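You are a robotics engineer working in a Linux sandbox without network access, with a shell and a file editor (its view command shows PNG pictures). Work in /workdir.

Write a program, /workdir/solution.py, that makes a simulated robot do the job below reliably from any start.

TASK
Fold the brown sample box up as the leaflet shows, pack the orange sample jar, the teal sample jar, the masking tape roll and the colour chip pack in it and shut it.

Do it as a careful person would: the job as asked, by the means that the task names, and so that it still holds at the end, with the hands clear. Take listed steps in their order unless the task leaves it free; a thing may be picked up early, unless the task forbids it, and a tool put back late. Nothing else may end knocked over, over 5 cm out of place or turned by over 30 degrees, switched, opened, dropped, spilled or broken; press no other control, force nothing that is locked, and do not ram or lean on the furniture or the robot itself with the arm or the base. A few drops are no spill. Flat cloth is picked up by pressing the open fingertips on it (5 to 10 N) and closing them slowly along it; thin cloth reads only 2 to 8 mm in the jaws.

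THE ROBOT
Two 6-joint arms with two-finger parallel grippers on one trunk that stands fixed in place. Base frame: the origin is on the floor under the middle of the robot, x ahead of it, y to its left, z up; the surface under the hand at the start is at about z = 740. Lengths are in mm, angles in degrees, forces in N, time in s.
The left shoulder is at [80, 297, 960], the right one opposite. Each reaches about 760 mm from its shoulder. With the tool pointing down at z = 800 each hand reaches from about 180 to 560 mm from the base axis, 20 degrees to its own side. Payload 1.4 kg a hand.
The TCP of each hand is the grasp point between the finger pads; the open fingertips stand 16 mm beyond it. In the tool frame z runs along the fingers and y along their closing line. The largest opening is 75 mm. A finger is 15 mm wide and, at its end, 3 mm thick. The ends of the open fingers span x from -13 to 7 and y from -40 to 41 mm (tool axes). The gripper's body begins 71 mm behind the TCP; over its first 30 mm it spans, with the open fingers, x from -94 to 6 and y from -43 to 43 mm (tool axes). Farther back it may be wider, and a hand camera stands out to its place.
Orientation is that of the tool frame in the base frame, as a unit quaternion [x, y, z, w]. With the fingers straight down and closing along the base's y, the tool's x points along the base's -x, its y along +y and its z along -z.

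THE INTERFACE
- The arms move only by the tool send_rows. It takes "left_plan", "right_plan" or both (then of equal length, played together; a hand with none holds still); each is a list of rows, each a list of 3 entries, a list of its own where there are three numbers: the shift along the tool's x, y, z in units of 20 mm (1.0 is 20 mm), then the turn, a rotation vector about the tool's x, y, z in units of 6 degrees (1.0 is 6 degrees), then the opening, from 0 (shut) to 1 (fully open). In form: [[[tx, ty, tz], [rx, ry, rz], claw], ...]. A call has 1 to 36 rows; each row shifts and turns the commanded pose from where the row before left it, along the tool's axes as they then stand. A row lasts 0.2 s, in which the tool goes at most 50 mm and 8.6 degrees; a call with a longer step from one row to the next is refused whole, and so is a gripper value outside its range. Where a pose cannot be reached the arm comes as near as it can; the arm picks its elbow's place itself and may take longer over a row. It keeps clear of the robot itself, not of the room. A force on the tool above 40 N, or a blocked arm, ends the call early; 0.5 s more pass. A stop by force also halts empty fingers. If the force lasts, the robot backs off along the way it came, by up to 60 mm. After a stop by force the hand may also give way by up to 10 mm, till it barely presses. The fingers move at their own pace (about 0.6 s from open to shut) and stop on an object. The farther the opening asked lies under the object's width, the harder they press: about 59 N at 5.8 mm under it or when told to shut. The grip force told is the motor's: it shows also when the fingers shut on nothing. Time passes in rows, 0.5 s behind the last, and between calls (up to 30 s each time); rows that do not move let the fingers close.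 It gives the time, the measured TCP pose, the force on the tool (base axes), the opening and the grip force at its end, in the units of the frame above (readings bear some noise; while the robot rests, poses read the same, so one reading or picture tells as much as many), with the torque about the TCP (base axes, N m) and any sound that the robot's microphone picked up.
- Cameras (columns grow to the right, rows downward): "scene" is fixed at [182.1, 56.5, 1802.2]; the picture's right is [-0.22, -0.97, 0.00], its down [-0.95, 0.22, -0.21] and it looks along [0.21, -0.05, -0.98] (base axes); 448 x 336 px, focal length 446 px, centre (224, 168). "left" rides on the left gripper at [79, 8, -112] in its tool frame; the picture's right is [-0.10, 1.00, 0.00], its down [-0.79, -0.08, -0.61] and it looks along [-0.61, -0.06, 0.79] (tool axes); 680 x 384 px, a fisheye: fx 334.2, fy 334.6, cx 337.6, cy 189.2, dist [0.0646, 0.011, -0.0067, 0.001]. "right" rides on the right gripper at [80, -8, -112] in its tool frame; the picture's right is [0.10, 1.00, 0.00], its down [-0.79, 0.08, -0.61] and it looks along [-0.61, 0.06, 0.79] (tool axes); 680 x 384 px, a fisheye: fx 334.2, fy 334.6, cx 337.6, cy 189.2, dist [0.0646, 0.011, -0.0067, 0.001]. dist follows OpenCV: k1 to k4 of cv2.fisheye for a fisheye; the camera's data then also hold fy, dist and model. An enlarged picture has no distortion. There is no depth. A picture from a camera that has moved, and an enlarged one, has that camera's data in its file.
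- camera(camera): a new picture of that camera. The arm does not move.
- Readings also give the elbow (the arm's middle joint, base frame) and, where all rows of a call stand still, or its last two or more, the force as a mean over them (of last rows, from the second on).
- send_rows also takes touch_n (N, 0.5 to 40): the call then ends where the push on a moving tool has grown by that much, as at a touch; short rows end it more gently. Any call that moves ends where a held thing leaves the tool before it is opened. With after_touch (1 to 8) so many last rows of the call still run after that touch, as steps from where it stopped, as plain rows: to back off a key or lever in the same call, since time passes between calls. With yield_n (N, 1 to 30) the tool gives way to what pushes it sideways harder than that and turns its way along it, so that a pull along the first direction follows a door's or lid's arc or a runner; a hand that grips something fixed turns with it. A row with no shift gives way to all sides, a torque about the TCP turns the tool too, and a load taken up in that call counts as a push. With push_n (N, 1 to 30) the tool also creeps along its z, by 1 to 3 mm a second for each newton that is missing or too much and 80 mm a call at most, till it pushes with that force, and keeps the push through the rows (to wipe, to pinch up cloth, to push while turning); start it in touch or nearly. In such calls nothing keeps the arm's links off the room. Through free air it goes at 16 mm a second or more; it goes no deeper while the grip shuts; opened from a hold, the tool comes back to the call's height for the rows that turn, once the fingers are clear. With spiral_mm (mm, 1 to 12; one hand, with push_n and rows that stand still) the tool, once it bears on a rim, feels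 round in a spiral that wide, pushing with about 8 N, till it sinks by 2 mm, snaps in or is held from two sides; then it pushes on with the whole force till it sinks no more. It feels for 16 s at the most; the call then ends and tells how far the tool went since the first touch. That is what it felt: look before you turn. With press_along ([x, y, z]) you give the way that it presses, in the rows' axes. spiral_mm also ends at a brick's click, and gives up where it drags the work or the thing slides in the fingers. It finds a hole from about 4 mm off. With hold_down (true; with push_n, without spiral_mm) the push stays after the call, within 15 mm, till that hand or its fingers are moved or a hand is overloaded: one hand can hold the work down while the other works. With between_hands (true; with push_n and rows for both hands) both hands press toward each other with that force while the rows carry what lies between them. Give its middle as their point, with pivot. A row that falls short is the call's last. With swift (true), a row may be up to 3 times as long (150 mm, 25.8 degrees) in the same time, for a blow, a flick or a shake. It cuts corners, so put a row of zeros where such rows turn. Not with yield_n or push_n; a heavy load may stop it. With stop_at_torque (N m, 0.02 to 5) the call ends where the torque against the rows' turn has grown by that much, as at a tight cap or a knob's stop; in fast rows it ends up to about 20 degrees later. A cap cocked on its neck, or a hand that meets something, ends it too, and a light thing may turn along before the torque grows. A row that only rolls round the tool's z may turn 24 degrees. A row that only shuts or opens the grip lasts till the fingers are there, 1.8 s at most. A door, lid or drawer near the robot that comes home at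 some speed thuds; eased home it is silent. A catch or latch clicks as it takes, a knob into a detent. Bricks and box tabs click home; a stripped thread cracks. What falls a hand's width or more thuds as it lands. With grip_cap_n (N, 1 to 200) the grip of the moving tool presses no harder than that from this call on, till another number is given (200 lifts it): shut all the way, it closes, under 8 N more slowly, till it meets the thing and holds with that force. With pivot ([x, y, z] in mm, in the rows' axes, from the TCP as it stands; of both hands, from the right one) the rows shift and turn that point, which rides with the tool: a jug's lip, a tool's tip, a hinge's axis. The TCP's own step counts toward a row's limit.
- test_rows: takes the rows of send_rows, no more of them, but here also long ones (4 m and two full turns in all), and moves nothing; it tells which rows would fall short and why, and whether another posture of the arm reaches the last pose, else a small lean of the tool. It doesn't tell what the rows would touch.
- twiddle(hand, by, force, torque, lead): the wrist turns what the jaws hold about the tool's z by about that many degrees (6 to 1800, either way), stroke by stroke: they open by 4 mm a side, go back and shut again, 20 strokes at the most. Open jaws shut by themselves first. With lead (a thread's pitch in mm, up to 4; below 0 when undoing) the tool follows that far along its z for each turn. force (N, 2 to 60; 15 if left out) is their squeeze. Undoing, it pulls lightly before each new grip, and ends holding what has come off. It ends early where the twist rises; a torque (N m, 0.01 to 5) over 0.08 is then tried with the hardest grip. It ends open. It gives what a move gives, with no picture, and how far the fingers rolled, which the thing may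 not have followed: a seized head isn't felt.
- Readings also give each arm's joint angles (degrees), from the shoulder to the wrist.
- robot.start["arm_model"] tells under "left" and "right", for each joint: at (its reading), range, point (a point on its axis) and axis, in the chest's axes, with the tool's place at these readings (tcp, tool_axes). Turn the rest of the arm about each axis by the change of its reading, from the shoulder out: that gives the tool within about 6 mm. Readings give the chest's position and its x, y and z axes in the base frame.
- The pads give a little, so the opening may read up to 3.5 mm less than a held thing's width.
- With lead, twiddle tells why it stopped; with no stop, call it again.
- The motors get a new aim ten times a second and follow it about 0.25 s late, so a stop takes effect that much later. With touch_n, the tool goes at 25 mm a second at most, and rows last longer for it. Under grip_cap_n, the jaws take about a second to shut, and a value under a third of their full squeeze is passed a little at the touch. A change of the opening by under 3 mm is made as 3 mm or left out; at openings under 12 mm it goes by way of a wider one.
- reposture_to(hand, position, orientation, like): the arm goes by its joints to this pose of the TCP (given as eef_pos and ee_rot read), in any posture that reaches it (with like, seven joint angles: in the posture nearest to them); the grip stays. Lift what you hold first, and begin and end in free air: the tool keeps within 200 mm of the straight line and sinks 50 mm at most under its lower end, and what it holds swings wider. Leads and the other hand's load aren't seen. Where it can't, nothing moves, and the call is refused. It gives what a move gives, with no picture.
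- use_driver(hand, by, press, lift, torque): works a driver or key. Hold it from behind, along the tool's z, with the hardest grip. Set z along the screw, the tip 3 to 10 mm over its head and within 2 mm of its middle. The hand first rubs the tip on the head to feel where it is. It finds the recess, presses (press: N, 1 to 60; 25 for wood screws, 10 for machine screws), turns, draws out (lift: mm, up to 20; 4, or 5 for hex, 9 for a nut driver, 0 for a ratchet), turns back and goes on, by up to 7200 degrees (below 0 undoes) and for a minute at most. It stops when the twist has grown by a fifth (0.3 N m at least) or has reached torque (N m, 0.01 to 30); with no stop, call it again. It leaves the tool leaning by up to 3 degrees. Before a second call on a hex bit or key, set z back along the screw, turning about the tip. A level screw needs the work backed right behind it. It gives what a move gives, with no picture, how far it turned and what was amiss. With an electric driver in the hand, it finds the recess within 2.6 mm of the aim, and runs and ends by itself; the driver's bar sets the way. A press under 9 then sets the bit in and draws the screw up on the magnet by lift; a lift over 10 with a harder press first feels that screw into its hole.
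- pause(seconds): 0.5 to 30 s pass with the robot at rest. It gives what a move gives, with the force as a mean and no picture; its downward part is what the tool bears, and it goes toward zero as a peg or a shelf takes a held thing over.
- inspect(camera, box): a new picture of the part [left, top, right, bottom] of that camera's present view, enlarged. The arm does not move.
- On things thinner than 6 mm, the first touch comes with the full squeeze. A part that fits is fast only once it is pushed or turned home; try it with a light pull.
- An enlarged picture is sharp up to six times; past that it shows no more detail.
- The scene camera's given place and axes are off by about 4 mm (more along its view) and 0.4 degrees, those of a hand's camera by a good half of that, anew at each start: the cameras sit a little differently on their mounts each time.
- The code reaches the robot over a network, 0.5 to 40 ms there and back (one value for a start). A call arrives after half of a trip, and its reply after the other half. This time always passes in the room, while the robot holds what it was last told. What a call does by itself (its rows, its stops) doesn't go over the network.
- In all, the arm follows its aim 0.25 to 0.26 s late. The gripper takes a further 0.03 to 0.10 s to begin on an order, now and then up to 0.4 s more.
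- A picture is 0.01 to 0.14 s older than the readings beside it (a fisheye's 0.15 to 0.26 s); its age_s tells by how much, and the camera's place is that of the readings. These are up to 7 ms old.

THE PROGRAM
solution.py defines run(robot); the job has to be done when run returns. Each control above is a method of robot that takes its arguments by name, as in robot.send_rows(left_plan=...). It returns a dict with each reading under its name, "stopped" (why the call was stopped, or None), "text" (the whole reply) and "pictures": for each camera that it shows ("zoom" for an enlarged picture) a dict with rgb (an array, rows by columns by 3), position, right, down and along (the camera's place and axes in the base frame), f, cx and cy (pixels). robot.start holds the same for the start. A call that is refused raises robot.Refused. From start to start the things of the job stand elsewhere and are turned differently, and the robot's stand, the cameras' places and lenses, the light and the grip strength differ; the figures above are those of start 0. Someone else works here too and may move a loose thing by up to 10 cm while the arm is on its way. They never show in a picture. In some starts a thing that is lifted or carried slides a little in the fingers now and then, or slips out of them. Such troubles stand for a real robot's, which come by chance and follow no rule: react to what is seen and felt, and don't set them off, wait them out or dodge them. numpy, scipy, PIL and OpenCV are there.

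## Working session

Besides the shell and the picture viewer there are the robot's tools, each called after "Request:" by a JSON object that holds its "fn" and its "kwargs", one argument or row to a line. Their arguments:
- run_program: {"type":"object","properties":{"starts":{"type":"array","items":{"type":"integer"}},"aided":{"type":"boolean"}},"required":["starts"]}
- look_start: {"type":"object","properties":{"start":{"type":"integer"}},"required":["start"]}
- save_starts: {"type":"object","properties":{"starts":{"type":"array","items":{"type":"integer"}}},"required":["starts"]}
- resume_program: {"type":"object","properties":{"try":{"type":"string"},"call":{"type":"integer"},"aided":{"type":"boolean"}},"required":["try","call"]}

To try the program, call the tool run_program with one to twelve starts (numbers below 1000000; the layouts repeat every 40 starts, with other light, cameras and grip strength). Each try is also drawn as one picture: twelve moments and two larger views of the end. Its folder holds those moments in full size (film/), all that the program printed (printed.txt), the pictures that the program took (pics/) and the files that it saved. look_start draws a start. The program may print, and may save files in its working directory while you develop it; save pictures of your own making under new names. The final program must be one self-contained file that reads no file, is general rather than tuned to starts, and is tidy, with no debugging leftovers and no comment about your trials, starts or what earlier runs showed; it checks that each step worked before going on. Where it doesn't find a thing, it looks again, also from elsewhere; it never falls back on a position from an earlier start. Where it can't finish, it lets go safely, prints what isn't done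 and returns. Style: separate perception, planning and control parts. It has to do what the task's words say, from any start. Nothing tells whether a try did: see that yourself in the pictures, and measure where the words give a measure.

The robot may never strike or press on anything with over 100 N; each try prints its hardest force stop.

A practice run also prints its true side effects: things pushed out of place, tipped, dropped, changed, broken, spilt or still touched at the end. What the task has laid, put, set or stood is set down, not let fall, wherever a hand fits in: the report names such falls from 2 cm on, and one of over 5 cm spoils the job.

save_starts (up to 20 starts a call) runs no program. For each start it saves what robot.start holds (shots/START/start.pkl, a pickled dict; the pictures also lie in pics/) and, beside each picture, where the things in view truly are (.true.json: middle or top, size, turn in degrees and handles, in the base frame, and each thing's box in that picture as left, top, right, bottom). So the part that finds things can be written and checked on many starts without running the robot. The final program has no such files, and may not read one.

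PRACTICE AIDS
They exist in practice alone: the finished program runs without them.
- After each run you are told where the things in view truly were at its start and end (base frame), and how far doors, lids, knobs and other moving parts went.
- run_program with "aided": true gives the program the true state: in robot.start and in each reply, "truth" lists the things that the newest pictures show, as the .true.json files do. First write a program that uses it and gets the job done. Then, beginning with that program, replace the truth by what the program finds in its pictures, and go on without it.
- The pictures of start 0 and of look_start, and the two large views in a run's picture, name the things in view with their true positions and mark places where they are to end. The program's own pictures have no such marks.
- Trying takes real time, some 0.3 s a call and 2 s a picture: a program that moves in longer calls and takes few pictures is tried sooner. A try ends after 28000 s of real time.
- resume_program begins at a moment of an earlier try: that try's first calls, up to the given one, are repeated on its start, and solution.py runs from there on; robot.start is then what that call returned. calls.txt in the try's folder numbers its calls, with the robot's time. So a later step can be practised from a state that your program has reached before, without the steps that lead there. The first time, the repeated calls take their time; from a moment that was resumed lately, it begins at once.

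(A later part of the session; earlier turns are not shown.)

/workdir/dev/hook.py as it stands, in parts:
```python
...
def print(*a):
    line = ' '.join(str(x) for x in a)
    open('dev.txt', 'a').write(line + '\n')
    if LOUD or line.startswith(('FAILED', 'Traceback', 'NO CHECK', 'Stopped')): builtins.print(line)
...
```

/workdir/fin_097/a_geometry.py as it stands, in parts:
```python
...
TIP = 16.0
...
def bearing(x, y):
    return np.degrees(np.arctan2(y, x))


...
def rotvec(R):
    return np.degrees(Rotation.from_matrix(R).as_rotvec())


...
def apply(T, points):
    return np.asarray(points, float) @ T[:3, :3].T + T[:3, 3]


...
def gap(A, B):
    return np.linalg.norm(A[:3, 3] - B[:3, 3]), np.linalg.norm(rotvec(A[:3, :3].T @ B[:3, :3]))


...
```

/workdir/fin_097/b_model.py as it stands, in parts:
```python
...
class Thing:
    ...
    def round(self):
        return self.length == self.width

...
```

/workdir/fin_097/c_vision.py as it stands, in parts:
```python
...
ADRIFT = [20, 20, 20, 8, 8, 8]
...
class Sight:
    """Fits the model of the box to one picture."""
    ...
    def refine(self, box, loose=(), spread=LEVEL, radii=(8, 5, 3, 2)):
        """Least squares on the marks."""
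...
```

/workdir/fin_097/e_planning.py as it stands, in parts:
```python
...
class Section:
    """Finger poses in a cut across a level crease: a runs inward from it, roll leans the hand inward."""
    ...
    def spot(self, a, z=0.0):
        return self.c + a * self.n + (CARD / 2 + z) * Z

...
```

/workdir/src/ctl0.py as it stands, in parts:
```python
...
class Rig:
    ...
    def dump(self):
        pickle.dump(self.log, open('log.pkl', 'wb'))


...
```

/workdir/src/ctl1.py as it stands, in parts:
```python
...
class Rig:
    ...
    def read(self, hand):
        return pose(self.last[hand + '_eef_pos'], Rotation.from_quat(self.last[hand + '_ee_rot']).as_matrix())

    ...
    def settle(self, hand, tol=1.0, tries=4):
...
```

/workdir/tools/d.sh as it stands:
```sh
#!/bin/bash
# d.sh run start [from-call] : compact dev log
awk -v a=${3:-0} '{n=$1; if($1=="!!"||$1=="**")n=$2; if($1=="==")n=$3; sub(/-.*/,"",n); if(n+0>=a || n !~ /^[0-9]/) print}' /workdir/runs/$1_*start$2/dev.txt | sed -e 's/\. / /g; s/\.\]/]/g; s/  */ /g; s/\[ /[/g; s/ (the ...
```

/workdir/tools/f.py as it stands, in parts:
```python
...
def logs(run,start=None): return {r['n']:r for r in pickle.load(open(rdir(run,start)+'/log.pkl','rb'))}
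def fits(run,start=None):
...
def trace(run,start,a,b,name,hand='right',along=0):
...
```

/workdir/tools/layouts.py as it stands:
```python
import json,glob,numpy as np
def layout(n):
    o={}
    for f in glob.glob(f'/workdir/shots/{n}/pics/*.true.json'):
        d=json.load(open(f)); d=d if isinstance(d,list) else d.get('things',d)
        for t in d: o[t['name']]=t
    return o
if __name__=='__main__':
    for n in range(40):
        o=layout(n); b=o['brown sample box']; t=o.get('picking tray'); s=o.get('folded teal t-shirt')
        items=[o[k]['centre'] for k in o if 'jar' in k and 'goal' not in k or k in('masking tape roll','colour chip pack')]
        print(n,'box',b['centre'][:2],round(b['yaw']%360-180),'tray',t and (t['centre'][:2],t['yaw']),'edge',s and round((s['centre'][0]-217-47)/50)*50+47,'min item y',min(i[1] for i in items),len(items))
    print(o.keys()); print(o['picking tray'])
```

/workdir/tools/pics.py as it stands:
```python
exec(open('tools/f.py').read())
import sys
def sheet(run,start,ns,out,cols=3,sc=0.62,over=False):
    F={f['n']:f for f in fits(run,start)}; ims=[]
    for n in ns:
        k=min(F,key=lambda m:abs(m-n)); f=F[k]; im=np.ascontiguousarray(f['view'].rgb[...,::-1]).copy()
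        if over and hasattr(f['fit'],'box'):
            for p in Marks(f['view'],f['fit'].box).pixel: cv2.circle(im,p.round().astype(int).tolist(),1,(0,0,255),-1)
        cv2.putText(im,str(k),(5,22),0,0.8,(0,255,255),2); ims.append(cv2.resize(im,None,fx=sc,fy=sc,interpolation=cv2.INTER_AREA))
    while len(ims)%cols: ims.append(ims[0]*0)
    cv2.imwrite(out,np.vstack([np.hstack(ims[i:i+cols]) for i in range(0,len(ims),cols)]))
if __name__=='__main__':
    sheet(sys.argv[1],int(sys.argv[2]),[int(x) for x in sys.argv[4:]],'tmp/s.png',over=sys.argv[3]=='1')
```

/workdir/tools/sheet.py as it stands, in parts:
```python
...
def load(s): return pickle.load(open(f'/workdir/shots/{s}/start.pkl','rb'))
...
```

```bash
cd /workdir && python3 - <<'E'
exec(open('tools/f.py').read())
S=pickle.load(open('tmp/settle.pkl','rb'))
for x in S:
    g=np.array([gap(T,x['goal'])[0] for T in x['at']]); F=np.array([np.linalg.norm(f+x['wrench'][:3]) for f in x['F']])
    if np.any((g>5)&(F>11)) or g[-1]>9: print(x['start'],x['hand'],x['n'],'w',x['w'],'W%.0f'%np.linalg.norm(x['wrench'][:3]),'g',g.round(),'F',F.round(),'q3 %.0f'%x['q'][2], 'z %.0f'%apply(x['goal'],TIP*Z)[2])
E
python3 - <<'E'
exec(open('/workdir/tools/f.py').read())
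trace('097','start140',463,475,'far wing',along=-238)
E
for s in 121 123 128; do grep -h "wing" runs/097_start$s/dev.txt | head -2 | cut -c1-100;  grep -h -A2 "next fold_wings" runs/097_start$s/dev.txt | sed -n 2,3p | cut -c1-80; done
```

```text
start62 left 414 w 20.8 W1 g [24. 22.] F [ 7. 10.] q3 46 z 767
start62 left 422 w 12.2 W4 g [20. 18.] F [5. 3.] q3 54 z 742
start62 left 428 w 8.6 W4 g [13. 11.] F [5. 6.] q3 54 z 742
start64 left 605 w 21.4 W1 g [15. 12.] F [ 1. 10.] q3 55 z 769
start64 left 609 w 9.0 W5 g [14. 12.] F [5. 4.] q3 58 z 763
start65 right 759 w 74.9 W4 g [17. 16.] F [12. 26.] q3 123 z 800
start65 right 794 w 74.9 W4 g [18. 18. 17.] F [12. 26. 34.] q3 110 z 802
start65 right 827 w 74.9 W4 g [19. 19. 18.] F [10. 22. 32.] q3 103 z 802
start65 right 878 w 74.9 W4 g [20. 20.] F [13. 25.] q3 115 z 801
start65 right 910 w 74.9 W4 g [18. 16. 15.] F [12. 23. 34.] q3 107 z 802
start65 right 947 w 74.9 W4 g [18. 18. 19.] F [ 9. 22. 30.] q3 102 z 802
start65 right 993 w 74.9 W4 g [16. 16. 16.] F [11. 25. 33.] q3 116 z 801
start65 right 1026 w 74.9 W4 g [19. 20. 24. 18.] F [12. 22. 28. 32.] q3 108 z 802
start65 right 1096 w 74.9 W4 g [18. 15. 14.] F [14. 23. 32.] q3 115 z 802
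start65 right 1132 w 74.9 W4 g [17. 17. 16.] F [12. 25. 33.] q3 111 z 802
start65 right 1181 w 74.9 W4 g [19. 17.] F [13. 24.] q3 114 z 801
start65 right 1213 w 74.9 W4 g [17. 17. 16.] F [10. 23. 31.] q3 107 z 803
start65 right 1246 w 74.9 W4 g [19. 19. 18. 11.] F [10. 23. 30. 35.] q3 101 z 802
start65 right 1317 w 74.9 W4 g [17. 16. 12.] F [11. 25. 35.] q3 114 z 802
start65 right 1350 w 74.9 W4 g [19. 17. 14.] F [13. 23. 34.] q3 108 z 802
start67 left 459 w 9.5 W5 g [27. 23.] F [5. 6.] q3 29 z 763
start69 left 377 w 21.3 W1 g [24. 22.] F [2. 9.] q3 40 z 767
start71 left 399 w 21.3 W1 g [25. 23.] F [ 5. 12.] q3 50 z 765
start72 left 456 w 21.6 W1 g [24. 21.] F [ 2. 13.] q3 46 z 769
start72 left 459 w 12.6 W3 g [28. 26.] F [3. 9.] q3 49 z 763
start74 left 394 w 10.3 W5 g [24. 24.] F [4. 5.] q3 58 z 762
start74 left 396 w 10.3 W5 g [24. 21.] F [6. 5.] q3 58 z 762
start74 left 831 w 60.0 W0 g [7. 6. 6. 5.] F [13. 22. 29. 35.] q3 127 z 758
start74 right 424 w 0.0 W32 g [ 4. 19.] F [30.  4.] q3 86 z 799
start75 left 367 w 20.9 W1 g [24. 22.] F [ 1. 13.] q3 38 z 768
start75 left 370 w 13.3 W3 g [22. 17.] F [3. 3.] q3 42 z 762
start75 left 373 w 9.5 W5 g [17. 14.] F [12.  1.] q3 43 z 762
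start75 right 119 w 35.7 W0 g [4. 3. 3. 7.] F [ 7.  2.  3. 11.] q3 43 z 773
start75 right 667 w 74.5 W0 g [5. 4. 5. 6.] F [ 4.  8. 11. 12.] q3 45 z 748
start120 left 421 w 22.3 W1 g [16. 14.] F [2. 9.] q3 80 z 769
start120 right 181 w 35.9 W0 g [ 3.  7. 10. 14.] F [2. 4. 7. 1.] q3 68 z 775
start120 right 186 w 2.1 W0 g [15. 13. 12. 11.] F [ 8. 10. 16. 18.] q3 58 z 773
start121 left 394 w 21.2 W1 g [26. 23.] F [2. 7.] q3 36 z 767
start121 left 397 w 11.5 W3 g [30. 28.] F [ 3. 10.] q3 39 z 761
start123 left 432 w 21.2 W1 g [22. 18.] F [ 1. 10.] q3 58 z 769
start123 left 435 w 11.9 W3 g [26. 23.] F [2. 7.] q3 60 z 763
start124 left 392 w 20.5 W1 g [22. 19.] F [6. 9.] q3 69 z 769
start124 left 400 w 13.5 W4 g [19. 16.] F [6. 4.] q3 73 z 747
start124 left 406 w 8.9 W4 g [11.  9.] F [6. 5.] q3 73 z 747
start124 left 870 w 60.4 W0 g [8. 4. 5. 5.] F [ 9. 16. 13. 10.] q3 127 z 760
start124 right 363 w 2.0 W0 g [10.  5.  5.  5.] F [ 6.  8. 12. 13.] q3 138 z 772
start127 left 432 w 21.4 W1 g [21. 19.] F [2. 8.] q3 58 z 768
start127 left 435 w 13.7 W3 g [24. 20.] F [3. 4.] q3 60 z 762
start127 left 438 w 10.1 W5 g [20. 15.] F [7. 5.] q3 61 z 762
start128 left 466 w 21.3 W1 g [21. 18.] F [ 2. 10.] q3 53 z 769
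start128 left 469 w 12.2 W3 g [25. 23.] F [4. 7.] q3 55 z 763
start128 right 777 w 74.5 W0 g [5. 6. 6. 6.] F [ 7. 12.  9.  5.] q3 37 z 748
start129 left 443 w 21.5 W1 g [20. 17.] F [ 1. 10.] q3 76 z 769
start129 left 446 w 12.2 W3 g [24. 22.] F [4. 8.] q3 78 z 763
start129 right 325 w 2.0 W0 g [7. 6. 5. 5.] F [ 6.  7. 10. 12.] q3 135 z 773
start137 left 453 w 22.3 W1 g [20. 18.] F [1. 9.] q3 91 z 770
start140 left 410 w 21.0 W1 g [26. 24.] F [ 5. 11.] q3 43 z 768
start140 left 413 w 12.6 W3 g [31. 29.] F [3. 8.] q3 46 z 762
start157 left 439 w 22.0 W1 g [23. 22.] F [ 1. 10.] q3 49 z 767
start157 left 442 w 13.3 W3 g [25. 17.] F [3. 5.] q3 52 z 761
start157 left 445 w 8.1 W5 g [15. 13.] F [6. 6.] q3 53 z 761
464 send_  a  13.1 z  19.8 k -2.0 roll  -2.9 yaw  0.1 | a   8.9 z  21.2 k  0.1 roll  -2.8 yaw -0.0 | w 60.0 g  0.0 F n   0 k   1 z   2 
465 pause  a  12.3 z  19.3 k -1.0 roll  -2.8 yaw -0.0 | a   8.9 z  21.2 k  0.1 roll  -2.8 yaw -0.0 | w 60.0 g  0.1 F n   0 k   1 z   1 
467 send_  a   6.8 z  25.2 k  0.6 roll  -2.3 yaw  0.1 | a   5.4 z  22.5 k  0.0 roll  -2.7 yaw  0.0 | w 60.0 g  0.1 F n   6 k  -6 z   1 
468 send_  a   5.6 z   6.4 k  1.6 roll  -2.3 yaw  0.3 | a   5.3 z   3.5 k -0.0 roll  -2.7 yaw  0.0 | w 60.0 g  0.0 F n  -1 k   2 z   2 
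469 send_  a   6.6 z   3.5 k -0.4 roll  -2.7 yaw  0.1 | a   5.3 z   3.5 k -0.0 roll  -2.7 yaw  0.0 | w 60.0 g  0.1 F n   7 k  -6 z   2 
470 send_  a   6.7 z  -0.5 k  0.7 roll  -2.4 yaw  0.3 | a   5.2 z   0.5 k -0.0 roll  -2.7 yaw  0.0 | w 59.7 g  0.1 F n   2 k  -0 z  17 
471 send_  a  10.0 z  -1.1 k  2.7 roll  -2.6 yaw  0.5 | a   4.1 z   1.0 k -0.0 roll  -2.7 yaw  0.0 | w 60.0 g  0.0 F n   1 k  -2 z  20 
472 send_  a   0.9 z  -1.8 k  2.8 roll  -2.7 yaw  0.5 | a  -5.2 z   0.5 k -0.0 roll  -2.7 yaw  0.0 | w 41.4 g  1.4 F n  -0 k  -2 z  19 
473 send_  a   5.0 z  -5.4 k  2.0 roll  38.2 yaw  0.3 | a -10.2 z   4.1 k -0.0 roll  41.1 yaw  0.1 | w 31.8 g  0.1 F n  -1 k  -1 z  28 
474 pause  a   4.6 z  -5.0 k  2.4 roll  38.7 yaw  0.3 | a -10.2 z   4.1 k -0.0 roll  41.1 yaw  0.1 | w 31.8 g  0.0 F n  -2 k  -0 z  27 
475 send_  a  -2.6 z  51.1 k  3.9 roll   1.7 yaw -0.5 | a   3.3 z  50.5 k  0.1 roll   0.1 yaw  0.0 | w 74.7 g  0.1 F n   6 k  -5 z   0 
== CK 525 t 1036 next fold_wings real 1329
525-537 crease far wing (24, 6.5) room 14 cost 0 al 0.98/91 [-0.7 -4.3 -0.8 -0.3] 
525-537 crease far wing (24, 6.5) room 14 cost 0 al 0.98/91 [-0.7 -4.3 -0.8 -0.3
540  see 0.96  [ 393. -302.  -15.] err [-20.  -3.   0.] fw 17/17
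== CK 478 t 962 next fold_wings real 1134
478-491 crease far wing (24, 6.5) room 17 cost 0 al 0.98/100 [-0.7 -5.6  0.4  0.2] 
478-491 crease far wing (24, 6.5) room 17 cost 0 al 0.98/100 [-0.7 -5.6  0.4  0.
494  see 0.90  [ 408. -264.  -11.] err [ 5. -1.  0.] fw 19/18
== CK 510 t 1035 next fold_wings real 1264
510-522 crease far wing (24, 6.5) room 15 cost 0 al 0.94/107 [-3.8 -3.4 -0.2  0.2] 
510-522 crease far wing (24, 6.5) room 15 cost 0 al 0.94/107 [-3.8 -3.4 -0.2  0.
525  see 0.96  [ 415. -267.  -11.] err [ 4. -3. -0.] fw 18/18
```

```bash
cd /workdir && grep -n "def foreknowledge" -B6 -A10 fin/c_vision.py; grep -n "    def align" -A16 fin/c_vision.py; grep -h "cal " runs/097_start140/dev.txt | cut -c1-140; grep -h -A1 " crease " runs/09[57]_start*/dev.txt | python3 -c "
import sys,re
L=[l for l in sys.stdin if l.strip()!='--']
from collections import Counter
c=Counter()
for a,b in zip(L,L[1:]):
    m=re.match(r'\S+ crease (.*) (\(.*\))',a)
    if m and ' see' in b:
        t=re.search(r'\] \w+ (-?\d+)/(-?\d+)',b[b.index('err'):])
        c[m[1],int(t[2])>8]+=1
print(sorted(c.items()))
"; python3 - <<'E'
exec(open('/workdir/tools/f.py').read())
trace('097','start121',531,536,'far wing',along=-238)
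trace('097','start123',485,490,'far wing',along=-238)
E
```

```text
178-ADRIFT = [20, 20, 20, 8, 8, 8]
179-LEVEL = [20, 20, 1.2, 0.3, 0.3, 8]
180-HELD = [8, 8, 1.2, 0.3, 0.3, 0.5]
181-MEASURED = [2.5, 2.5, 1.5, 0.3, 0.3, 0.7]
182-
183-
184:def foreknowledge(loose, spread=LEVEL):
185-    """What is known of the box's pose and creases before a picture, as an information matrix."""
186-    return np.diag(np.array(spread + [12 if name in loose else 1 for name in HINGES], float) ** -2)
187-
188-
189-class Sight:
190-    """Fits the model of the box to one picture."""
191-
192-    def __init__(self, view):
193-        self.view = view
194-        red, yellow, light = view.chroma()
266:    def align(self, box):
267-        """Finds the box where another look, which may have been the other hand's, has just shown it."""
268-        near = self.refine(box, spread=MEASURED, radii=(12, 8, 5, 3, 2))
269-        wide = self.refine(self.seek_place(near.box, 20, 2, 4), spread=MEASURED) if near.share() < 0.75 else near
270-        return wide if wide.share() > near.share() + 0.15 else near
271-
272-    def locate_flat(self, box, wide):
273-        """Finds the flat blank when the camera's height and tilt are in doubt too."""
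274-        if wide:
275-            box = self.seek_place(box, 120, 20, 14)
276-        return self.refine(self.seek_place(box, 25, 6, 7), spread=ADRIFT, radii=(24, 16, 10, 6, 4, 3, 2))
277-
278-    def refine(self, box, loose=(), spread=LEVEL, radii=(8, 5, 3, 2)):
279-        """Least squares on the marks."""
280-        prior = foreknowledge(loose, spread)
281-        total = np.zeros(len(prior))
282-        for radius in radii:
16 cal right 5 [-1.  -0.7  0.5  1.   0.   3.   0.8 -1.4 -2.8 -0.2  0.   0.2] cast [3. 1.] err [-5.9 -3.7 -1.7]
54 cal right 12 [-1.6 -0.5  0.5  0.8 -0.4  2.5  1.4 -1.3 -2.8 -0.2 -0.2  0.1] cast [3. 1.] err [-6.1 -5.4 -2. ]
70 cal left 5 [ 1.3  0.3  0.3 -1.1  1.5  2.2  0.8 -0.7 -2.3 -0.   0.2  0.1] cast [1. 2.] err [-6.3 -7.5 -1.6]
[(('far', False), 8), (('far', True), 24), (('far wing', False), 44), (('far wing', True), 23), (('flap', False), 2), (('flap', True), 23), (('inner', False), 2), (('inner', True), 25), (('near', False), 10), (('near', True), 25), (('near wing', False), 11), (('near wing', True), 23)]
532 send_  a  10.2 z  -4.9 k -1.6 roll  -2.9 yaw  0.3 | a   8.7 z  -2.5 k -0.0 roll  -2.6 yaw  0.0 | w 59.4 g  0.1 F n   2 k   0 z  17 
533 send_  a  14.0 z  -6.5 k -1.0 roll  -3.6 yaw -0.2 | a   7.4 z  -2.1 k -0.0 roll  -2.6 yaw  0.0 | w 59.4 g  0.1 F n  -2 k   0 z  21 
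534 send_  a   3.3 z  -6.4 k -0.9 roll  -3.2 yaw -0.4 | a  -1.0 z  -2.5 k -0.0 roll  -2.6 yaw  0.0 | w 42.5 g 11.3 F n  -2 k  -0 z  20 
535 send_  a  15.9 z -11.5 k  4.3 roll  39.0 yaw -0.7 | a  -3.6 z  -1.5 k -0.0 roll  41.2 yaw -0.6 | w 39.6 g 31.5 F n   6 k  -3 z  34 
536 pause  a  15.7 z -11.2 k  4.4 roll  39.7 yaw -0.7 | a  -3.6 z  -1.5 k -0.0 roll  41.2 yaw -0.6 | w 39.6 g 31.2 F n   6 k  -5 z  33 
486 send_  a   9.5 z  -1.3 k -2.4 roll  -2.7 yaw  0.1 | a   8.8 z   0.5 k -0.0 roll  -2.6 yaw  0.0 | w 59.7 g  0.0 F n   0 k   0 z  18 
487 send_  a  11.8 z  -1.6 k -2.4 roll  -3.1 yaw -0.2 | a   7.6 z   0.9 k -0.0 roll  -2.6 yaw  0.0 | w 59.7 g  0.1 F n   2 k  -2 z  21 
488 send_  a   3.4 z  -1.7 k -2.5 roll  -3.3 yaw -0.3 | a  -0.7 z   0.5 k -0.0 roll  -2.6 yaw  0.0 | w 43.2 g 12.9 F n  -3 k  -1 z  20 
489 send_  a   7.9 z  -7.9 k -1.9 roll  40.7 yaw -0.7 | a  -4.2 z   2.0 k -0.0 roll  41.2 yaw -0.0 | w 38.0 g 22.7 F n   2 k  -4 z  28 
490 pause  a   7.7 z  -7.7 k -1.9 roll  41.3 yaw -0.6 | a  -4.2 z   2.0 k -0.0 roll  41.2 yaw -0.0 | w 38.0 g 21.9 F n   2 k  -5 z  28 
```

```bash
cd /workdir && cat > tmp/cr.py <<'E'
exec(open('/workdir/tools/f.py').read())
out=[]
for d in sorted(sum((glob.glob('runs/%s_start*'%r) for r in sys.argv[1:]),[])):
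    L=logs(d[5:8],d[9:]); lines=[l for l in open(d+'/dev.txt') if not l.startswith('   ')]; F=[f for f in fits(d[5:8],d[9:]) if f['kind']=='align']
    for a,b in zip(lines,lines[1:]):
        m=re.match(r'(\d+)-(\d+) crease (.*) (\(.*\))',a)
        if m and ' see' in b:
            t=re.search(r'\] \w+ (-?\d+)/(-?\d+)',b[b.index('err'):]); n0,n1=int(m[1]),int(m[2])
            f=[f for f in F if n0<f['n']<n1]
            if not f or 'STOPPED' in a: out.append((d[14:],m[3],n0,'STOP')); continue
            f=f[-1]; box=f['fit'].box; free=Sight(f['view']).refine(box,spread=ADRIFT,radii=(5,3,2,2))
            cut=Section(box,m[3],-238 if 'wing' in m[3] else 0,1); tilt=rotvec(free.box.B[:3,:3]@box.B[:3,:3].T)
            g=lambda n: float(re.search(r'right_finger_force: ([\d.]+)',L[n]['text'])[1])
            roll=lambda T: bearing(-T[2,2],-T[:3,2]@cut.n)
            k=max(n for n in range(f['n']+1,n1) if L[n]['arms']['right']['wrench'].any() and roll(L[n]['arms']['right']['goal'])<0)
            x=L[k]['arms']['right']; y=L[n1-1]['arms']['right']; x0=L[k-1]['arms']['right']
            A=lambda x: (apply(x['at'],[0,np.sign(x['at'][:3,1]@cut.n)*x['width']/2,16])-cut.spot(0))@cut.n
            out.append((d[14:],m[3],n0,m[4],int(t[2]),'cam %d'%np.sign(x['at'][:3,0]@cut.k),'roll %.1f %.1f tilt %.1f'%(roll(x0['at']),roll(x['at']),tilt@cut.k),'a %.0f %.0f %.0f'%(A(x0),A(x),A(y)),'g %.0f %.0f'%(g(k),g(n1-1)),'L-w %.1f'%(cut.length-x['width'])))
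pickle.dump(out,open('tmp/cr.pkl','wb'))
bad={o[:2] for o in out if o[3]=='STOP' or o[4]<10}
for o in out:
    if o[:2] in bad and not(o[0]=='140' and o[2]>520): print(*o)
E
python3 tmp/cr.py 095 097
```

```text
62 inner 186 (24, 6.5) 12 cam -1 roll -2.5 -2.7 tilt 0.1 a 12 2 31 g 14 30 L-w 2.3
62 inner 201 STOP
62 near wing 517 (24, 6.5) 4 cam -1 roll -2.6 -2.7 tilt 0.0 a 7 -1 1 g 10 0 L-w 2.9
62 near wing 536 (26, 7) 25 cam -1 roll -2.7 -2.4 tilt -0.0 a 8 -2 2 g 12 11 L-w 2.9
64 far 103 (24, 6.5) 0 cam -1 roll -3.5 -3.0 tilt 0.4 a 12 -0 -4 g 11 0 L-w 3.0
64 far 121 (26, 7) 6 cam -1 roll -3.5 -3.0 tilt 0.3 a 12 1 7 g 6 0 L-w 3.5
64 far 142 (21, 7) 6 cam -1 roll -3.6 -3.0 tilt 0.2 a 11 0 -2 g 16 0 L-w 2.0
64 far 161 (24, 4) 27 cam 1 roll -3.7 -2.7 tilt 1.8 a 11 -2 -1 g 12 22 L-w 3.1
64 near 209 STOP
64 near 226 (26, 7) 24 cam 1 roll -2.6 -3.6 tilt 0.3 a 7 3 3 g 11 25 L-w 2.8
64 far wing 662 (24, 6.5) 3 cam 1 roll -3.2 -3.6 tilt 0.1 a 2 4 9 g 1 0 L-w 4.1
64 far wing 683 (26, 7) 18 cam 1 roll -3.4 -3.3 tilt -0.0 a 13 3 10 g 13 28 L-w 3.0
64 near wing 734 (24, 6.5) 4 cam -1 roll -2.1 -3.0 tilt -0.0 a 5 0 1 g 8 0 L-w 3.0
64 near wing 752 (26, 7) 5 cam 1 roll -2.1 -3.0 tilt 0.1 a 5 1 1 g 9 0 L-w 3.2
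64 near wing 784 (21, 7) 7 cam -1 roll -2.1 -3.0 tilt -0.1 a 5 -0 3 g 12 0 L-w 3.2
64 near wing 799 (24, 4) 26 cam -1 roll -2.3 -3.0 tilt -0.1 a 6 -1 3 g 12 10 L-w 3.7
67 near 109 (24, 6.5) 7 cam 1 roll -2.1 -2.4 tilt -0.3 a 5 -2 0 g 7 0 L-w 3.5
67 near 130 (26, 7) 26 cam 1 roll -2.1 -2.3 tilt -0.1 a 5 -3 -0 g 12 8 L-w 3.6
67 inner 201 STOP
67 inner 217 (26, 7) 18 cam -1 roll -2.5 -2.7 tilt 0.3 a 11 1 17 g 9 32 L-w 3.0
68 near 137 (24, 6.5) 4 cam -1 roll -1.9 -2.6 tilt -0.3 a 6 -1 -2 g 5 0 L-w 3.9
68 near 169 STOP
68 near 206 (21, 7) 7 cam -1 roll -1.7 -2.5 tilt 0.1 a 3 -3 -2 g 9 0 L-w 4.1
68 near 225 (24, 4) 10 cam -1 roll -1.6 -2.2 tilt 0.4 a 4 -3 -4 g 11 0 L-w 3.9
68 near 261 (24, 6.5) 29 cam -1 roll -1.6 -2.1 tilt 0.2 a 4 -2 -0 g 10 4 L-w 4.1
72 near 112 (24, 6.5) 4 cam 1 roll -2.4 -2.6 tilt -0.2 a 7 -1 -6 g 11 0 L-w 2.5
72 near 130 (26, 7) 25 cam 1 roll -2.4 -2.4 tilt -0.3 a -2 -2 -2 g 7 11 L-w 3.9
74 far 79 (24, 6.5) 6 cam -1 roll -3.4 -3.0 tilt 0.1 a 10 -0 9 g 14 0 L-w 2.4
74 far 99 (26, 7) 19 cam 1 roll -2.7 -2.1 tilt -1.1 a 8 -3 16 g 15 6 L-w 2.0
74 far wing 438 (24, 6.5) 6 cam 1 roll -3.6 -3.6 tilt 0.1 a 14 5 14 g 15 0 L-w 1.8
74 far wing 456 STOP
74 far wing 473 STOP
76 near 139 (24, 6.5) 5 cam 1 roll -3.3 -3.3 tilt 0.1 a 0 0 -1 g 6 0 L-w 3.9
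76 near 161 (26, 7) 25 cam 1 roll -2.1 -3.0 tilt 0.1 a 6 1 1 g 9 23 L-w 3.5
76 far wing 497 STOP
76 far wing 516 (26, 7) 28 cam 1 roll -3.4 -3.2 tilt 0.0 a 13 4 14 g 14 30 L-w 2.7
79 far 74 (24, 6.5) 0 cam 1 roll -3.7 -3.3 tilt 0.5 a 11 1 6 g 12 0 L-w 2.7
79 far 92 (26, 7) 18 cam 1 roll -3.6 -3.5 tilt 0.1 a 13 4 9 g 12 28 L-w 2.5
79 near wing 571 (24, 6.5) 4 cam -1 roll -2.2 -2.6 tilt -0.0 a 6 -0 -3 g 10 0 L-w 2.6
79 near wing 590 (26, 7) 24 cam -1 roll -2.6 -2.4 tilt -0.1 a 7 -2 0 g 11 6 L-w 3.3
121 far 88 (24, 6.5) 6 cam 1 roll -3.4 -3.3 tilt 1.7 a 13 4 12 g 6 0 L-w 3.5
121 far 110 (26, 7) 26 cam 1 roll -3.3 -3.1 tilt 1.7 a 14 4 13 g 9 32 L-w 3.1
121 flap 624 (24, 6.5) 3 cam 1 roll -1.9 -2.4 tilt 0.4 a 9 -0 16 g 12 0 L-w 2.5
121 flap 642 (26, 7) 4 cam 1 roll -2.0 -2.4 tilt 0.4 a 9 0 6 g 12 0 L-w 2.5
121 flap 660 (21, 7) 21 cam 1 roll -2.1 -2.4 tilt 0.2 a 9 1 26 g 13 31 L-w 2.5
123 near 129 STOP
123 near 149 (26, 7) 25 cam -1 roll -1.2 -2.2 tilt 1.4 a 3 -2 -1 g 11 20 L-w 2.7
124 near wing 487 (24, 6.5) 0 cam -1 roll -2.5 -2.7 tilt -0.0 a 8 0 0 g 8 0 L-w 2.9
124 near wing 505 (26, 7) 3 cam -1 roll -2.7 -2.7 tilt -0.1 a 7 -1 1 g 9 0 L-w 3.2
124 near wing 523 (21, 7) 22 cam -1 roll -2.4 -2.8 tilt -0.0 a 7 0 2 g 12 21 L-w 2.2
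127 inner 209 (24, 6.5) 0 cam -1 roll -2.3 -2.8 tilt 0.2 a 11 3 7 g 20 0 L-w 1.1
127 inner 228 (26, 7) 20 cam -1 roll -2.4 -2.9 tilt 0.2 a 11 3 7 g 15 48 L-w 1.5
127 far wing 477 (24, 6.5) 0 cam 1 roll -3.6 -3.3 tilt 0.0 a 12 3 11 g 20 0 L-w 0.6
127 far wing 495 (26, 7) 18 cam 1 roll -3.3 -3.2 tilt 0.0 a 12 3 14 g 10 10 L-w 2.2
128 near 135 (24, 6.5) 3 cam 1 roll -1.7 -2.6 tilt -0.1 a 3 -2 1 g 7 0 L-w 3.5
128 near 156 STOP
128 near 173 (21, 7) 25 cam 1 roll -2.0 -2.4 tilt 0.0 a 4 -3 -3 g 7 17 L-w 3.5
130 near wing 491 (24, 6.5) 6 cam -1 roll -2.7 -3.3 tilt -0.0 a 9 2 4 g 8 0 L-w 2.9
130 near wing 509 (26, 7) 26 cam -1 roll -2.1 -2.7 tilt 0.1 a 7 1 2 g 10 24 L-w 2.9
132 far 89 STOP
132 far 106 (26, 7) 19 cam 1 roll -3.5 -3.3 tilt 1.9 a 13 4 12 g 11 30 L-w 2.7
132 near wing 626 (24, 6.5) 3 cam -1 roll -3.2 -3.6 tilt -0.2 a 11 4 2 g 13 0 L-w 2.2
132 near wing 657 (26, 7) 22 cam 1 roll -3.8 -3.8 tilt -0.1 a 2 2 6 g 2 27 L-w 4.6
140 far 75 (24, 6.5) 6 cam -1 roll -3.5 -3.4 tilt -0.1 a 12 2 7 g 8 0 L-w 3.4
140 far 94 (26, 7) 27 cam -1 roll -2.7 -2.7 tilt 0.1 a -0 0 6 g 3 6 L-w 4.6
140 far wing 463 (24, 6.5) 0 cam -1 roll -2.6 -2.7 tilt -0.1 a 14 4 8 g 1 0 L-w 3.7
140 far wing 481 (26, 7) 0 cam -1 roll -2.6 -2.8 tilt 0.2 a 12 3 7 g 2 0 L-w 4.0
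140 far wing 501 (21, 7) 0 cam -1 roll -2.7 -2.6 tilt 0.2 a 13 2 5 g 2 0 L-w 4.9
140 far wing 520 (24, 4) 0 cam -1 roll -2.3 -2.4 tilt 0.2 a 10 1 5 g 2 0 L-w 3.7
157 far wing 500 (24, 6.5) 0 cam -1 roll -3.0 -2.1 tilt -0.4 a 11 -3 0 g 0 0 L-w 3.9
157 far wing 517 (26, 7) 0 cam -1 roll -3.0 -1.8 tilt 0.1 a 12 -2 3 g 1 0 L-w 4.2
157 far wing 535 (21, 7) 0 cam -1 roll -2.9 -2.1 tilt 0.2 a 11 -2 0 g 1 0 L-w 4.8
157 far wing 553 (24, 4) 0 cam -1 roll -3.4 -2.2 tilt 0.1 a 11 -3 4 g 3 0 L-w 3.6
157 far wing 570 (24, 6.5) 0 cam -1 roll -2.9 -2.4 tilt 0.1 a 11 -0 5 g 5 0 L-w 3.6
157 far wing 590 (26, 7) 0 cam -1 roll -2.8 -2.4 tilt 0.2 a 12 2 8 g 11 0 L-w 2.2
157 far wing 610 (21, 7) 0 cam -1 roll -3.0 -2.4 tilt 0.2 a 13 2 6 g 7 0 L-w 2.8
157 far wing 629 (24, 4) 0 cam -1 roll -3.1 -2.1 tilt 0.1 a 12 -1 5 g 7 0 L-w 2.8
157 far wing 647 (24, 6.5) 0 cam -1 roll -3.0 -2.4 tilt 0.2 a 12 1 6 g 7 0 L-w 3.6
157 far wing 667 (26, 7) 0 cam -1 roll -3.0 -2.6 tilt 0.3 a 13 0 6 g 2 0 L-w 3.9
157 far wing 689 (24, 6.5) 0 cam -1 roll -3.1 -2.5 tilt 0.1 a 12 1 6 g 5 0 L-w 3.3
157 far wing 706 (26, 7) 0 cam -1 roll -2.9 -2.5 tilt 0.2 a 11 1 6 g 7 0 L-w 2.8
157 far wing 726 (21, 7) 0 cam -1 roll -3.0 -2.6 tilt 0.1 a 12 2 5 g 12 0 L-w 2.2
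157 far wing 746 (24, 4) 0 cam -1 roll -2.7 -2.2 tilt 0.2 a 11 -1 5 g 11 0 L-w 2.2
157 far wing 765 (24, 6.5) 0 cam -1 roll -3.0 -2.3 tilt 0.2 a 12 -1 4 g 2 0 L-w 3.6
157 far wing 785 (26, 7) 0 cam -1 roll -3.3 -2.3 tilt 0.2 a 12 -3 3 g 2 0 L-w 4.2
157 far wing 803 (21, 7) 0 cam -1 roll -2.9 -2.4 tilt 0.1 a 12 1 5 g 6 0 L-w 3.1
157 far wing 821 (24, 4) 0 cam -1 roll -3.0 -2.0 tilt 0.2 a 11 -2 4 g 3 0 L-w 3.6
157 far wing 841 (24, 6.5) 0 cam -1 roll -3.0 -2.2 tilt 0.1 a 11 -1 5 g 4 0 L-w 3.3
157 far wing 860 (26, 7) 19 cam -1 roll -3.2 -3.1 tilt 0.1 a 11 2 9 g 12 30 L-w 1.9
157 near wing 921 (24, 6.5) 4 cam 1 roll -1.8 -2.4 tilt 0.3 a 7 1 4 g 11 0 L-w 2.2
157 near wing 939 (26, 7) 4 cam 1 roll -1.8 -2.3 tilt 0.1 a 8 1 0 g 14 0 L-w 1.6
157 near wing 958 (21, 7) 25 cam 1 roll -2.1 -2.6 tilt 0.1 a 8 1 7 g 14 5 L-w 2.2
```

```bash
cd /workdir; python3 - <<'E'
import pickle,numpy as np
O=[o for o in pickle.load(open('/workdir/tmp/cr.pkl','rb')) if o[3]!='STOP']
rows=[(o[1],int(o[5].split()[1]),float(o[6].split()[2]),float(o[6].split()[4]),float(o[7].split()[2]),float(o[8].split()[1]),o[4],o[0],o[3]) for o in O]
for key in sorted({r[:2] for r in rows}):
    R=[r for r in rows if r[:2]==key]
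    print(key,'ok',' '.join('%.1f'%-r[2] for r in sorted(R,key=lambda r:r[2]) if r[6]>10),'| bad',' '.join('%.1f(%d)'%(-r[2],r[6]) for r in sorted(R,key=lambda r:r[2]) if r[6]<=10 and r[7] not in('140','157')))
for lo,hi in((-9,-2),(-2,0),(0,2),(2,9)):
    R=[r for r in rows if lo<=r[4]<hi and r[:2]!=('far wing',-1)]; print('a',lo,hi,len(R),np.mean([r[6]>10 for r in R]).round(2))
for lo,hi in((0,6),(6,9),(9,12),(12,15),(15,99)):
    R=[r for r in rows if lo<=r[5]<hi and r[:2]!=('far wing',-1)]; print('g',lo,hi,len(R),np.mean([r[6]>10 for r in R]).round(2))
for k in sorted({r[8] for r in rows}):
    R=[r for r in rows if r[8]==k and r[:2]!=('far wing',-1)]; print(k,len(R),np.mean([r[6]>10 for r in R]).round(2))
E
W=130 tools/d.sh 097 157 | grep -v heldleft | awk '/next fold_wings/,0' | grep -v "see+" | sed -n '1,5p;40,48p'
```

```text
('far', -1) ok 3.4 3.4 3.3 3.3 2.9 2.7 | bad 3.0(0) 3.0(6) 3.0(6) 3.0(6)
('far', 1) ok 3.6 3.6 3.5 3.5 3.4 3.3 3.3 3.3 3.3 3.3 3.1 3.1 3.1 3.1 3.0 2.9 2.7 2.1 | bad 3.3(0) 3.3(6)
('far wing', -1) ok 3.8 3.7 3.1 | bad 
('far wing', 1) ok 3.6 3.6 3.6 3.5 3.4 3.4 3.4 3.3 3.3 3.3 3.3 3.3 3.2 3.2 3.2 3.2 3.1 2.9 2.9 | bad 3.6(3) 3.6(6) 3.3(0)
('flap', 1) ok 3.3 3.3 3.2 3.2 3.1 3.0 3.0 2.9 2.8 2.8 2.7 2.7 2.7 2.6 2.6 2.6 2.6 2.4 2.4 2.4 2.3 2.3 2.1 | bad 2.4(3) 2.4(4)
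('inner', -1) ok 3.3 3.1 3.1 3.0 2.9 2.9 2.9 2.9 2.9 2.9 2.9 2.8 2.8 2.8 2.8 2.7 2.7 2.7 2.7 2.6 2.6 2.6 2.5 2.5 | bad 2.8(0)
('near', -1) ok 2.8 2.7 2.6 2.6 2.6 2.4 2.3 2.2 2.1 1.9 | bad 2.6(4) 2.5(7) 2.2(10)
('near', 1) ok 3.6 3.4 3.2 3.0 2.8 2.7 2.6 2.5 2.4 2.4 2.3 2.3 2.3 2.3 | bad 3.3(5) 2.6(4) 2.6(3) 2.4(7)
('near wing', -1) ok 3.4 3.2 3.2 3.2 3.2 3.0 3.0 2.9 2.8 2.8 2.7 2.7 2.7 2.6 2.6 2.4 2.4 2.4 | bad 3.6(3) 3.3(6) 3.0(4) 3.0(7) 2.7(4) 2.7(0) 2.7(3) 2.6(4)
('near wing', 1) ok 3.8 2.6 2.6 2.4 2.1 | bad 3.0(5)
a -9 -2 7 0.71
a -2 0 29 0.79
a 0 2 60 0.75
a 2 9 72 0.89
g 0 6 6 0.67
g 6 9 18 0.5
g 9 12 59 0.85
g 12 15 62 0.89
g 15 99 23 0.83
(21, 7) 7 0.57
(24, 4) 3 0.67
(24, 6.5) 134 0.84
(26, 7) 24 0.79
== CK 486 t 1014 next fold_wings real 1491
486-497 carry [320 -250 15] room 23 cost 0 al 0.97/159 [-0.2 2.7 -0.2 0 ] 
500 see 0.97 [317 -249 14] err [-8 -3 -1] near 89/89 far 90/89
500-511 crease far wing (24, 6.5) room 27 cost 0 al 0.88/64 [3.1 -2.4 0.3 -0.1] 
514 see 0.97 [317 -252 13] err [-5 -5 0] fw 0/0
821-835 crease far wing (24, 4) room 30 cost 0 al 0.97/63 [1.4 0.2 -0.3 -0.1] 
838 see 0.95 [296 -252 3] err [-6 -2 0] fw -0/0
841-854 crease far wing (24, 6.5) room 24 cost 0 al 0.97/65 [1.6 -0.3 -0.2 -0.2] 
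857 see 0.94 [296 -253 3] err [-6 -3 1] fw -0/0
860-874 crease far wing (26, 7) room 19 cost 0 al 0.94/61 [1.5 0 -0.2 -0.3] 
877 see 0.95 [294 -253 2] err [-6 -2 0] fw 21/19
877 RAISED the far wing panel would not stay up
881 see 0.92 [295 -253 2] err [-5 -2 0] front 88/90 inner 180/179? back 4/-0 lid -5/0 flap 1/0 far 89/89 fw 19/19 ffe 90/90? fbe 8
881-900 stand far wing 149 room 29 cost 0 al 0.97/77 [-0.9 -0.1 -1.1 -0 ] 
```

```bash
cd /workdir && python3 tools/pics.py 097 140 0 466 478 778 && cp tmp/s.png tmp/a.png && python3 tools/pics.py 097 157 0 503 514 864 && python3 -c "
import cv2,numpy as np; cv2.imwrite('tmp/s2.png',np.vstack([cv2.imread('tmp/a.png'),cv2.imread('tmp/s.png')]))"; python3 - <<'E'
import pickle
for o in pickle.load(open('/workdir/tmp/cr.pkl','rb')):
    if o[0]=='140' and o[2]>520 or o[1]=='far wing' and o[3]!='STOP' and o[5]=='cam -1' and o[4]>10: print(*o)
E
W=130 tools/d.sh 097 140 788 | grep -v heldleft | tail -42
```

```text
68 far wing 769 (24, 6.5) 22 cam -1 roll -3.5 -3.8 tilt 0.2 a 14 5 10 g 14 30 L-w 1.9
71 far wing 438 (24, 6.5) 19 cam -1 roll -3.8 -3.7 tilt 0.3 a 13 3 14 g 10 32 L-w 2.4
140 far wing 538 (24, 6.5) 0 cam -1 roll -2.6 -2.6 tilt 0.2 a 12 2 6 g 3 0 L-w 3.7
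140 far wing 557 (26, 7) 0 cam -1 roll -2.6 -2.6 tilt 0.1 a 11 1 6 g 1 0 L-w 4.9
140 far wing 575 (21, 7) 0 cam -1 roll -2.7 -2.6 tilt 0.1 a 11 1 4 g 3 0 L-w 4.0
140 far wing 593 (24, 4) 0 cam -1 roll -2.9 -2.4 tilt 0.1 a 12 0 4 g 2 0 L-w 4.3
140 far wing 611 (24, 6.5) 0 cam -1 roll -3.3 -2.6 tilt 0.1 a 13 1 6 g 2 0 L-w 4.9
140 far wing 629 (26, 7) 0 cam -1 roll -2.7 -2.6 tilt 0.1 a 11 1 6 g 2 0 L-w 4.0
140 far wing 652 (24, 6.5) 0 cam -1 roll -3.1 -2.6 tilt 0.1 a 11 -1 4 g 2 0 L-w 4.3
140 far wing 669 (26, 7) 0 cam -1 roll -3.2 -2.7 tilt 0.2 a 13 0 6 g 1 0 L-w 4.9
140 far wing 688 (21, 7) 0 cam -1 roll -3.5 -2.7 tilt 0.2 a 14 1 4 g 3 0 L-w 4.0
140 far wing 705 (24, 4) 0 cam -1 roll -3.3 -2.4 tilt 0.2 a 11 -3 2 g 2 0 L-w 3.7
140 far wing 722 (24, 6.5) 0 cam -1 roll -3.2 -2.7 tilt 0.2 a 11 -2 3 g 2 0 L-w 3.7
140 far wing 739 (26, 7) 0 cam -1 roll -3.1 -2.5 tilt 0.2 a 11 -1 5 g 2 0 L-w 4.0
140 far wing 756 (21, 7) 0 cam -1 roll -2.8 -2.5 tilt 0.2 a 10 -0 3 g 5 0 L-w 3.1
140 far wing 774 (24, 4) 0 cam -1 roll -2.6 -2.5 tilt 0.1 a 8 -2 2 g 1 0 L-w 4.0
140 far wing 794 (24, 6.5) 0 cam -1 roll -3.2 -2.6 tilt 0.1 a 11 -1 5 g 5 0 L-w 3.4
140 far wing 830 (26, 7) 0 cam -1 roll -3.1 -3.2 tilt -0.8 a 12 2 36 g 6 0 L-w 4.0
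157 far wing 860 (26, 7) 19 cam -1 roll -3.2 -3.1 tilt 0.1 a 11 2 9 g 12 30 L-w 1.9
table edge 130.0 right -750.0 tray [387.1 24.3] [184.3 217.1] None
791 see 0.95 [269 -310 0] err [-5 -4 -2] fw 0/0
794 see+ 0.97 [269 -312 0] err [-5 -6 -2] fw -0/0
794-807 crease far wing (24, 6.5) room 12 cost 0 al 0.97/70 [1.7 -0 0.5 0 ] 
810 see 0.95 [268 -310 -1] err [-4 -5 -2] fw 0/0
813 see+ 0.98 [267 -311 -1] err [-5 -6 -2] fw 0/0
813-827 carry [300 -310 15] room 21 cost 0 al 0.93/163 [0.1 2.7 -1.3 0.3] 
830 see 0.81 [301 -309 15] err [-6 -5 -2] near 90/89 far 88/89
833 al 0.44/69 [1 -0.3 -0.2 0.3]
836 see 0.90 [303 -311 15] err [-4 -7 -2] 
839 al 0.46/70 [1.8 1.6 0 0.2]
842 see 0.89 [303 -311 15] err [-4 -7 -2] 
845 al 0.49/67 [1.8 1.8 -0.1 0.2]
830-857 crease far wing (26, 7) room 22 cost 0 al 0.49/67 [1.8 1.8 -0.1 0.2] 
861 see 0.42 WEAK [306 -321 14] err [-10 -10 2] fw 9/0?
864 see 0.39 WEAK [286 -325 13] err [-30 -14 1] fw 12/0?
870 see 0.47 WEAK [312 -312 13] err [-4 -1 1] fw 105/0?
873 see 0.59 [307 -308 10] err [-9 3 -2] fw 82/0?
876 see+ 0.53 WEAK [309 -294 11] err [-7 17 -1] fw 24/0?
876 RAISED the far wing panel would not stay up
880 see 0.49 WEAK [318 -301 10] err [2 10 -2] front 96/90 inner 180/179? back 3/-72? lid -6/58? flap 4/1 far 94/89? fw 17/0? ffe 8
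883 see 0.56 [307 -307 10] err [-9 4 -2] front 90/90 inner 180/179? back -5/-72 lid 4/58 flap 4/1 far 91/89 fw 19/0? ffe 90/90? fb
886 al 0.45/76 [0.7 5.2 0.4 -0.2]
889 see 0.53 WEAK [311 -313 10] err [-5 -2 -2] 
892 see 0.52 WEAK [313 -314 11] err [-3 -3 -1] 
898 see 0.40 WEAK [313 -302 12] err [-3 9 -0] 
901 see 0.43 WEAK [302 -307 10] err [-14 4 -2] 
904 see 0.44 WEAK [313 -304 10] err [-3 7 -2] 
904 RAISED the box could not be made out
FAILED in fold_wings the box could not be made out
cpu 89 real 2644
```

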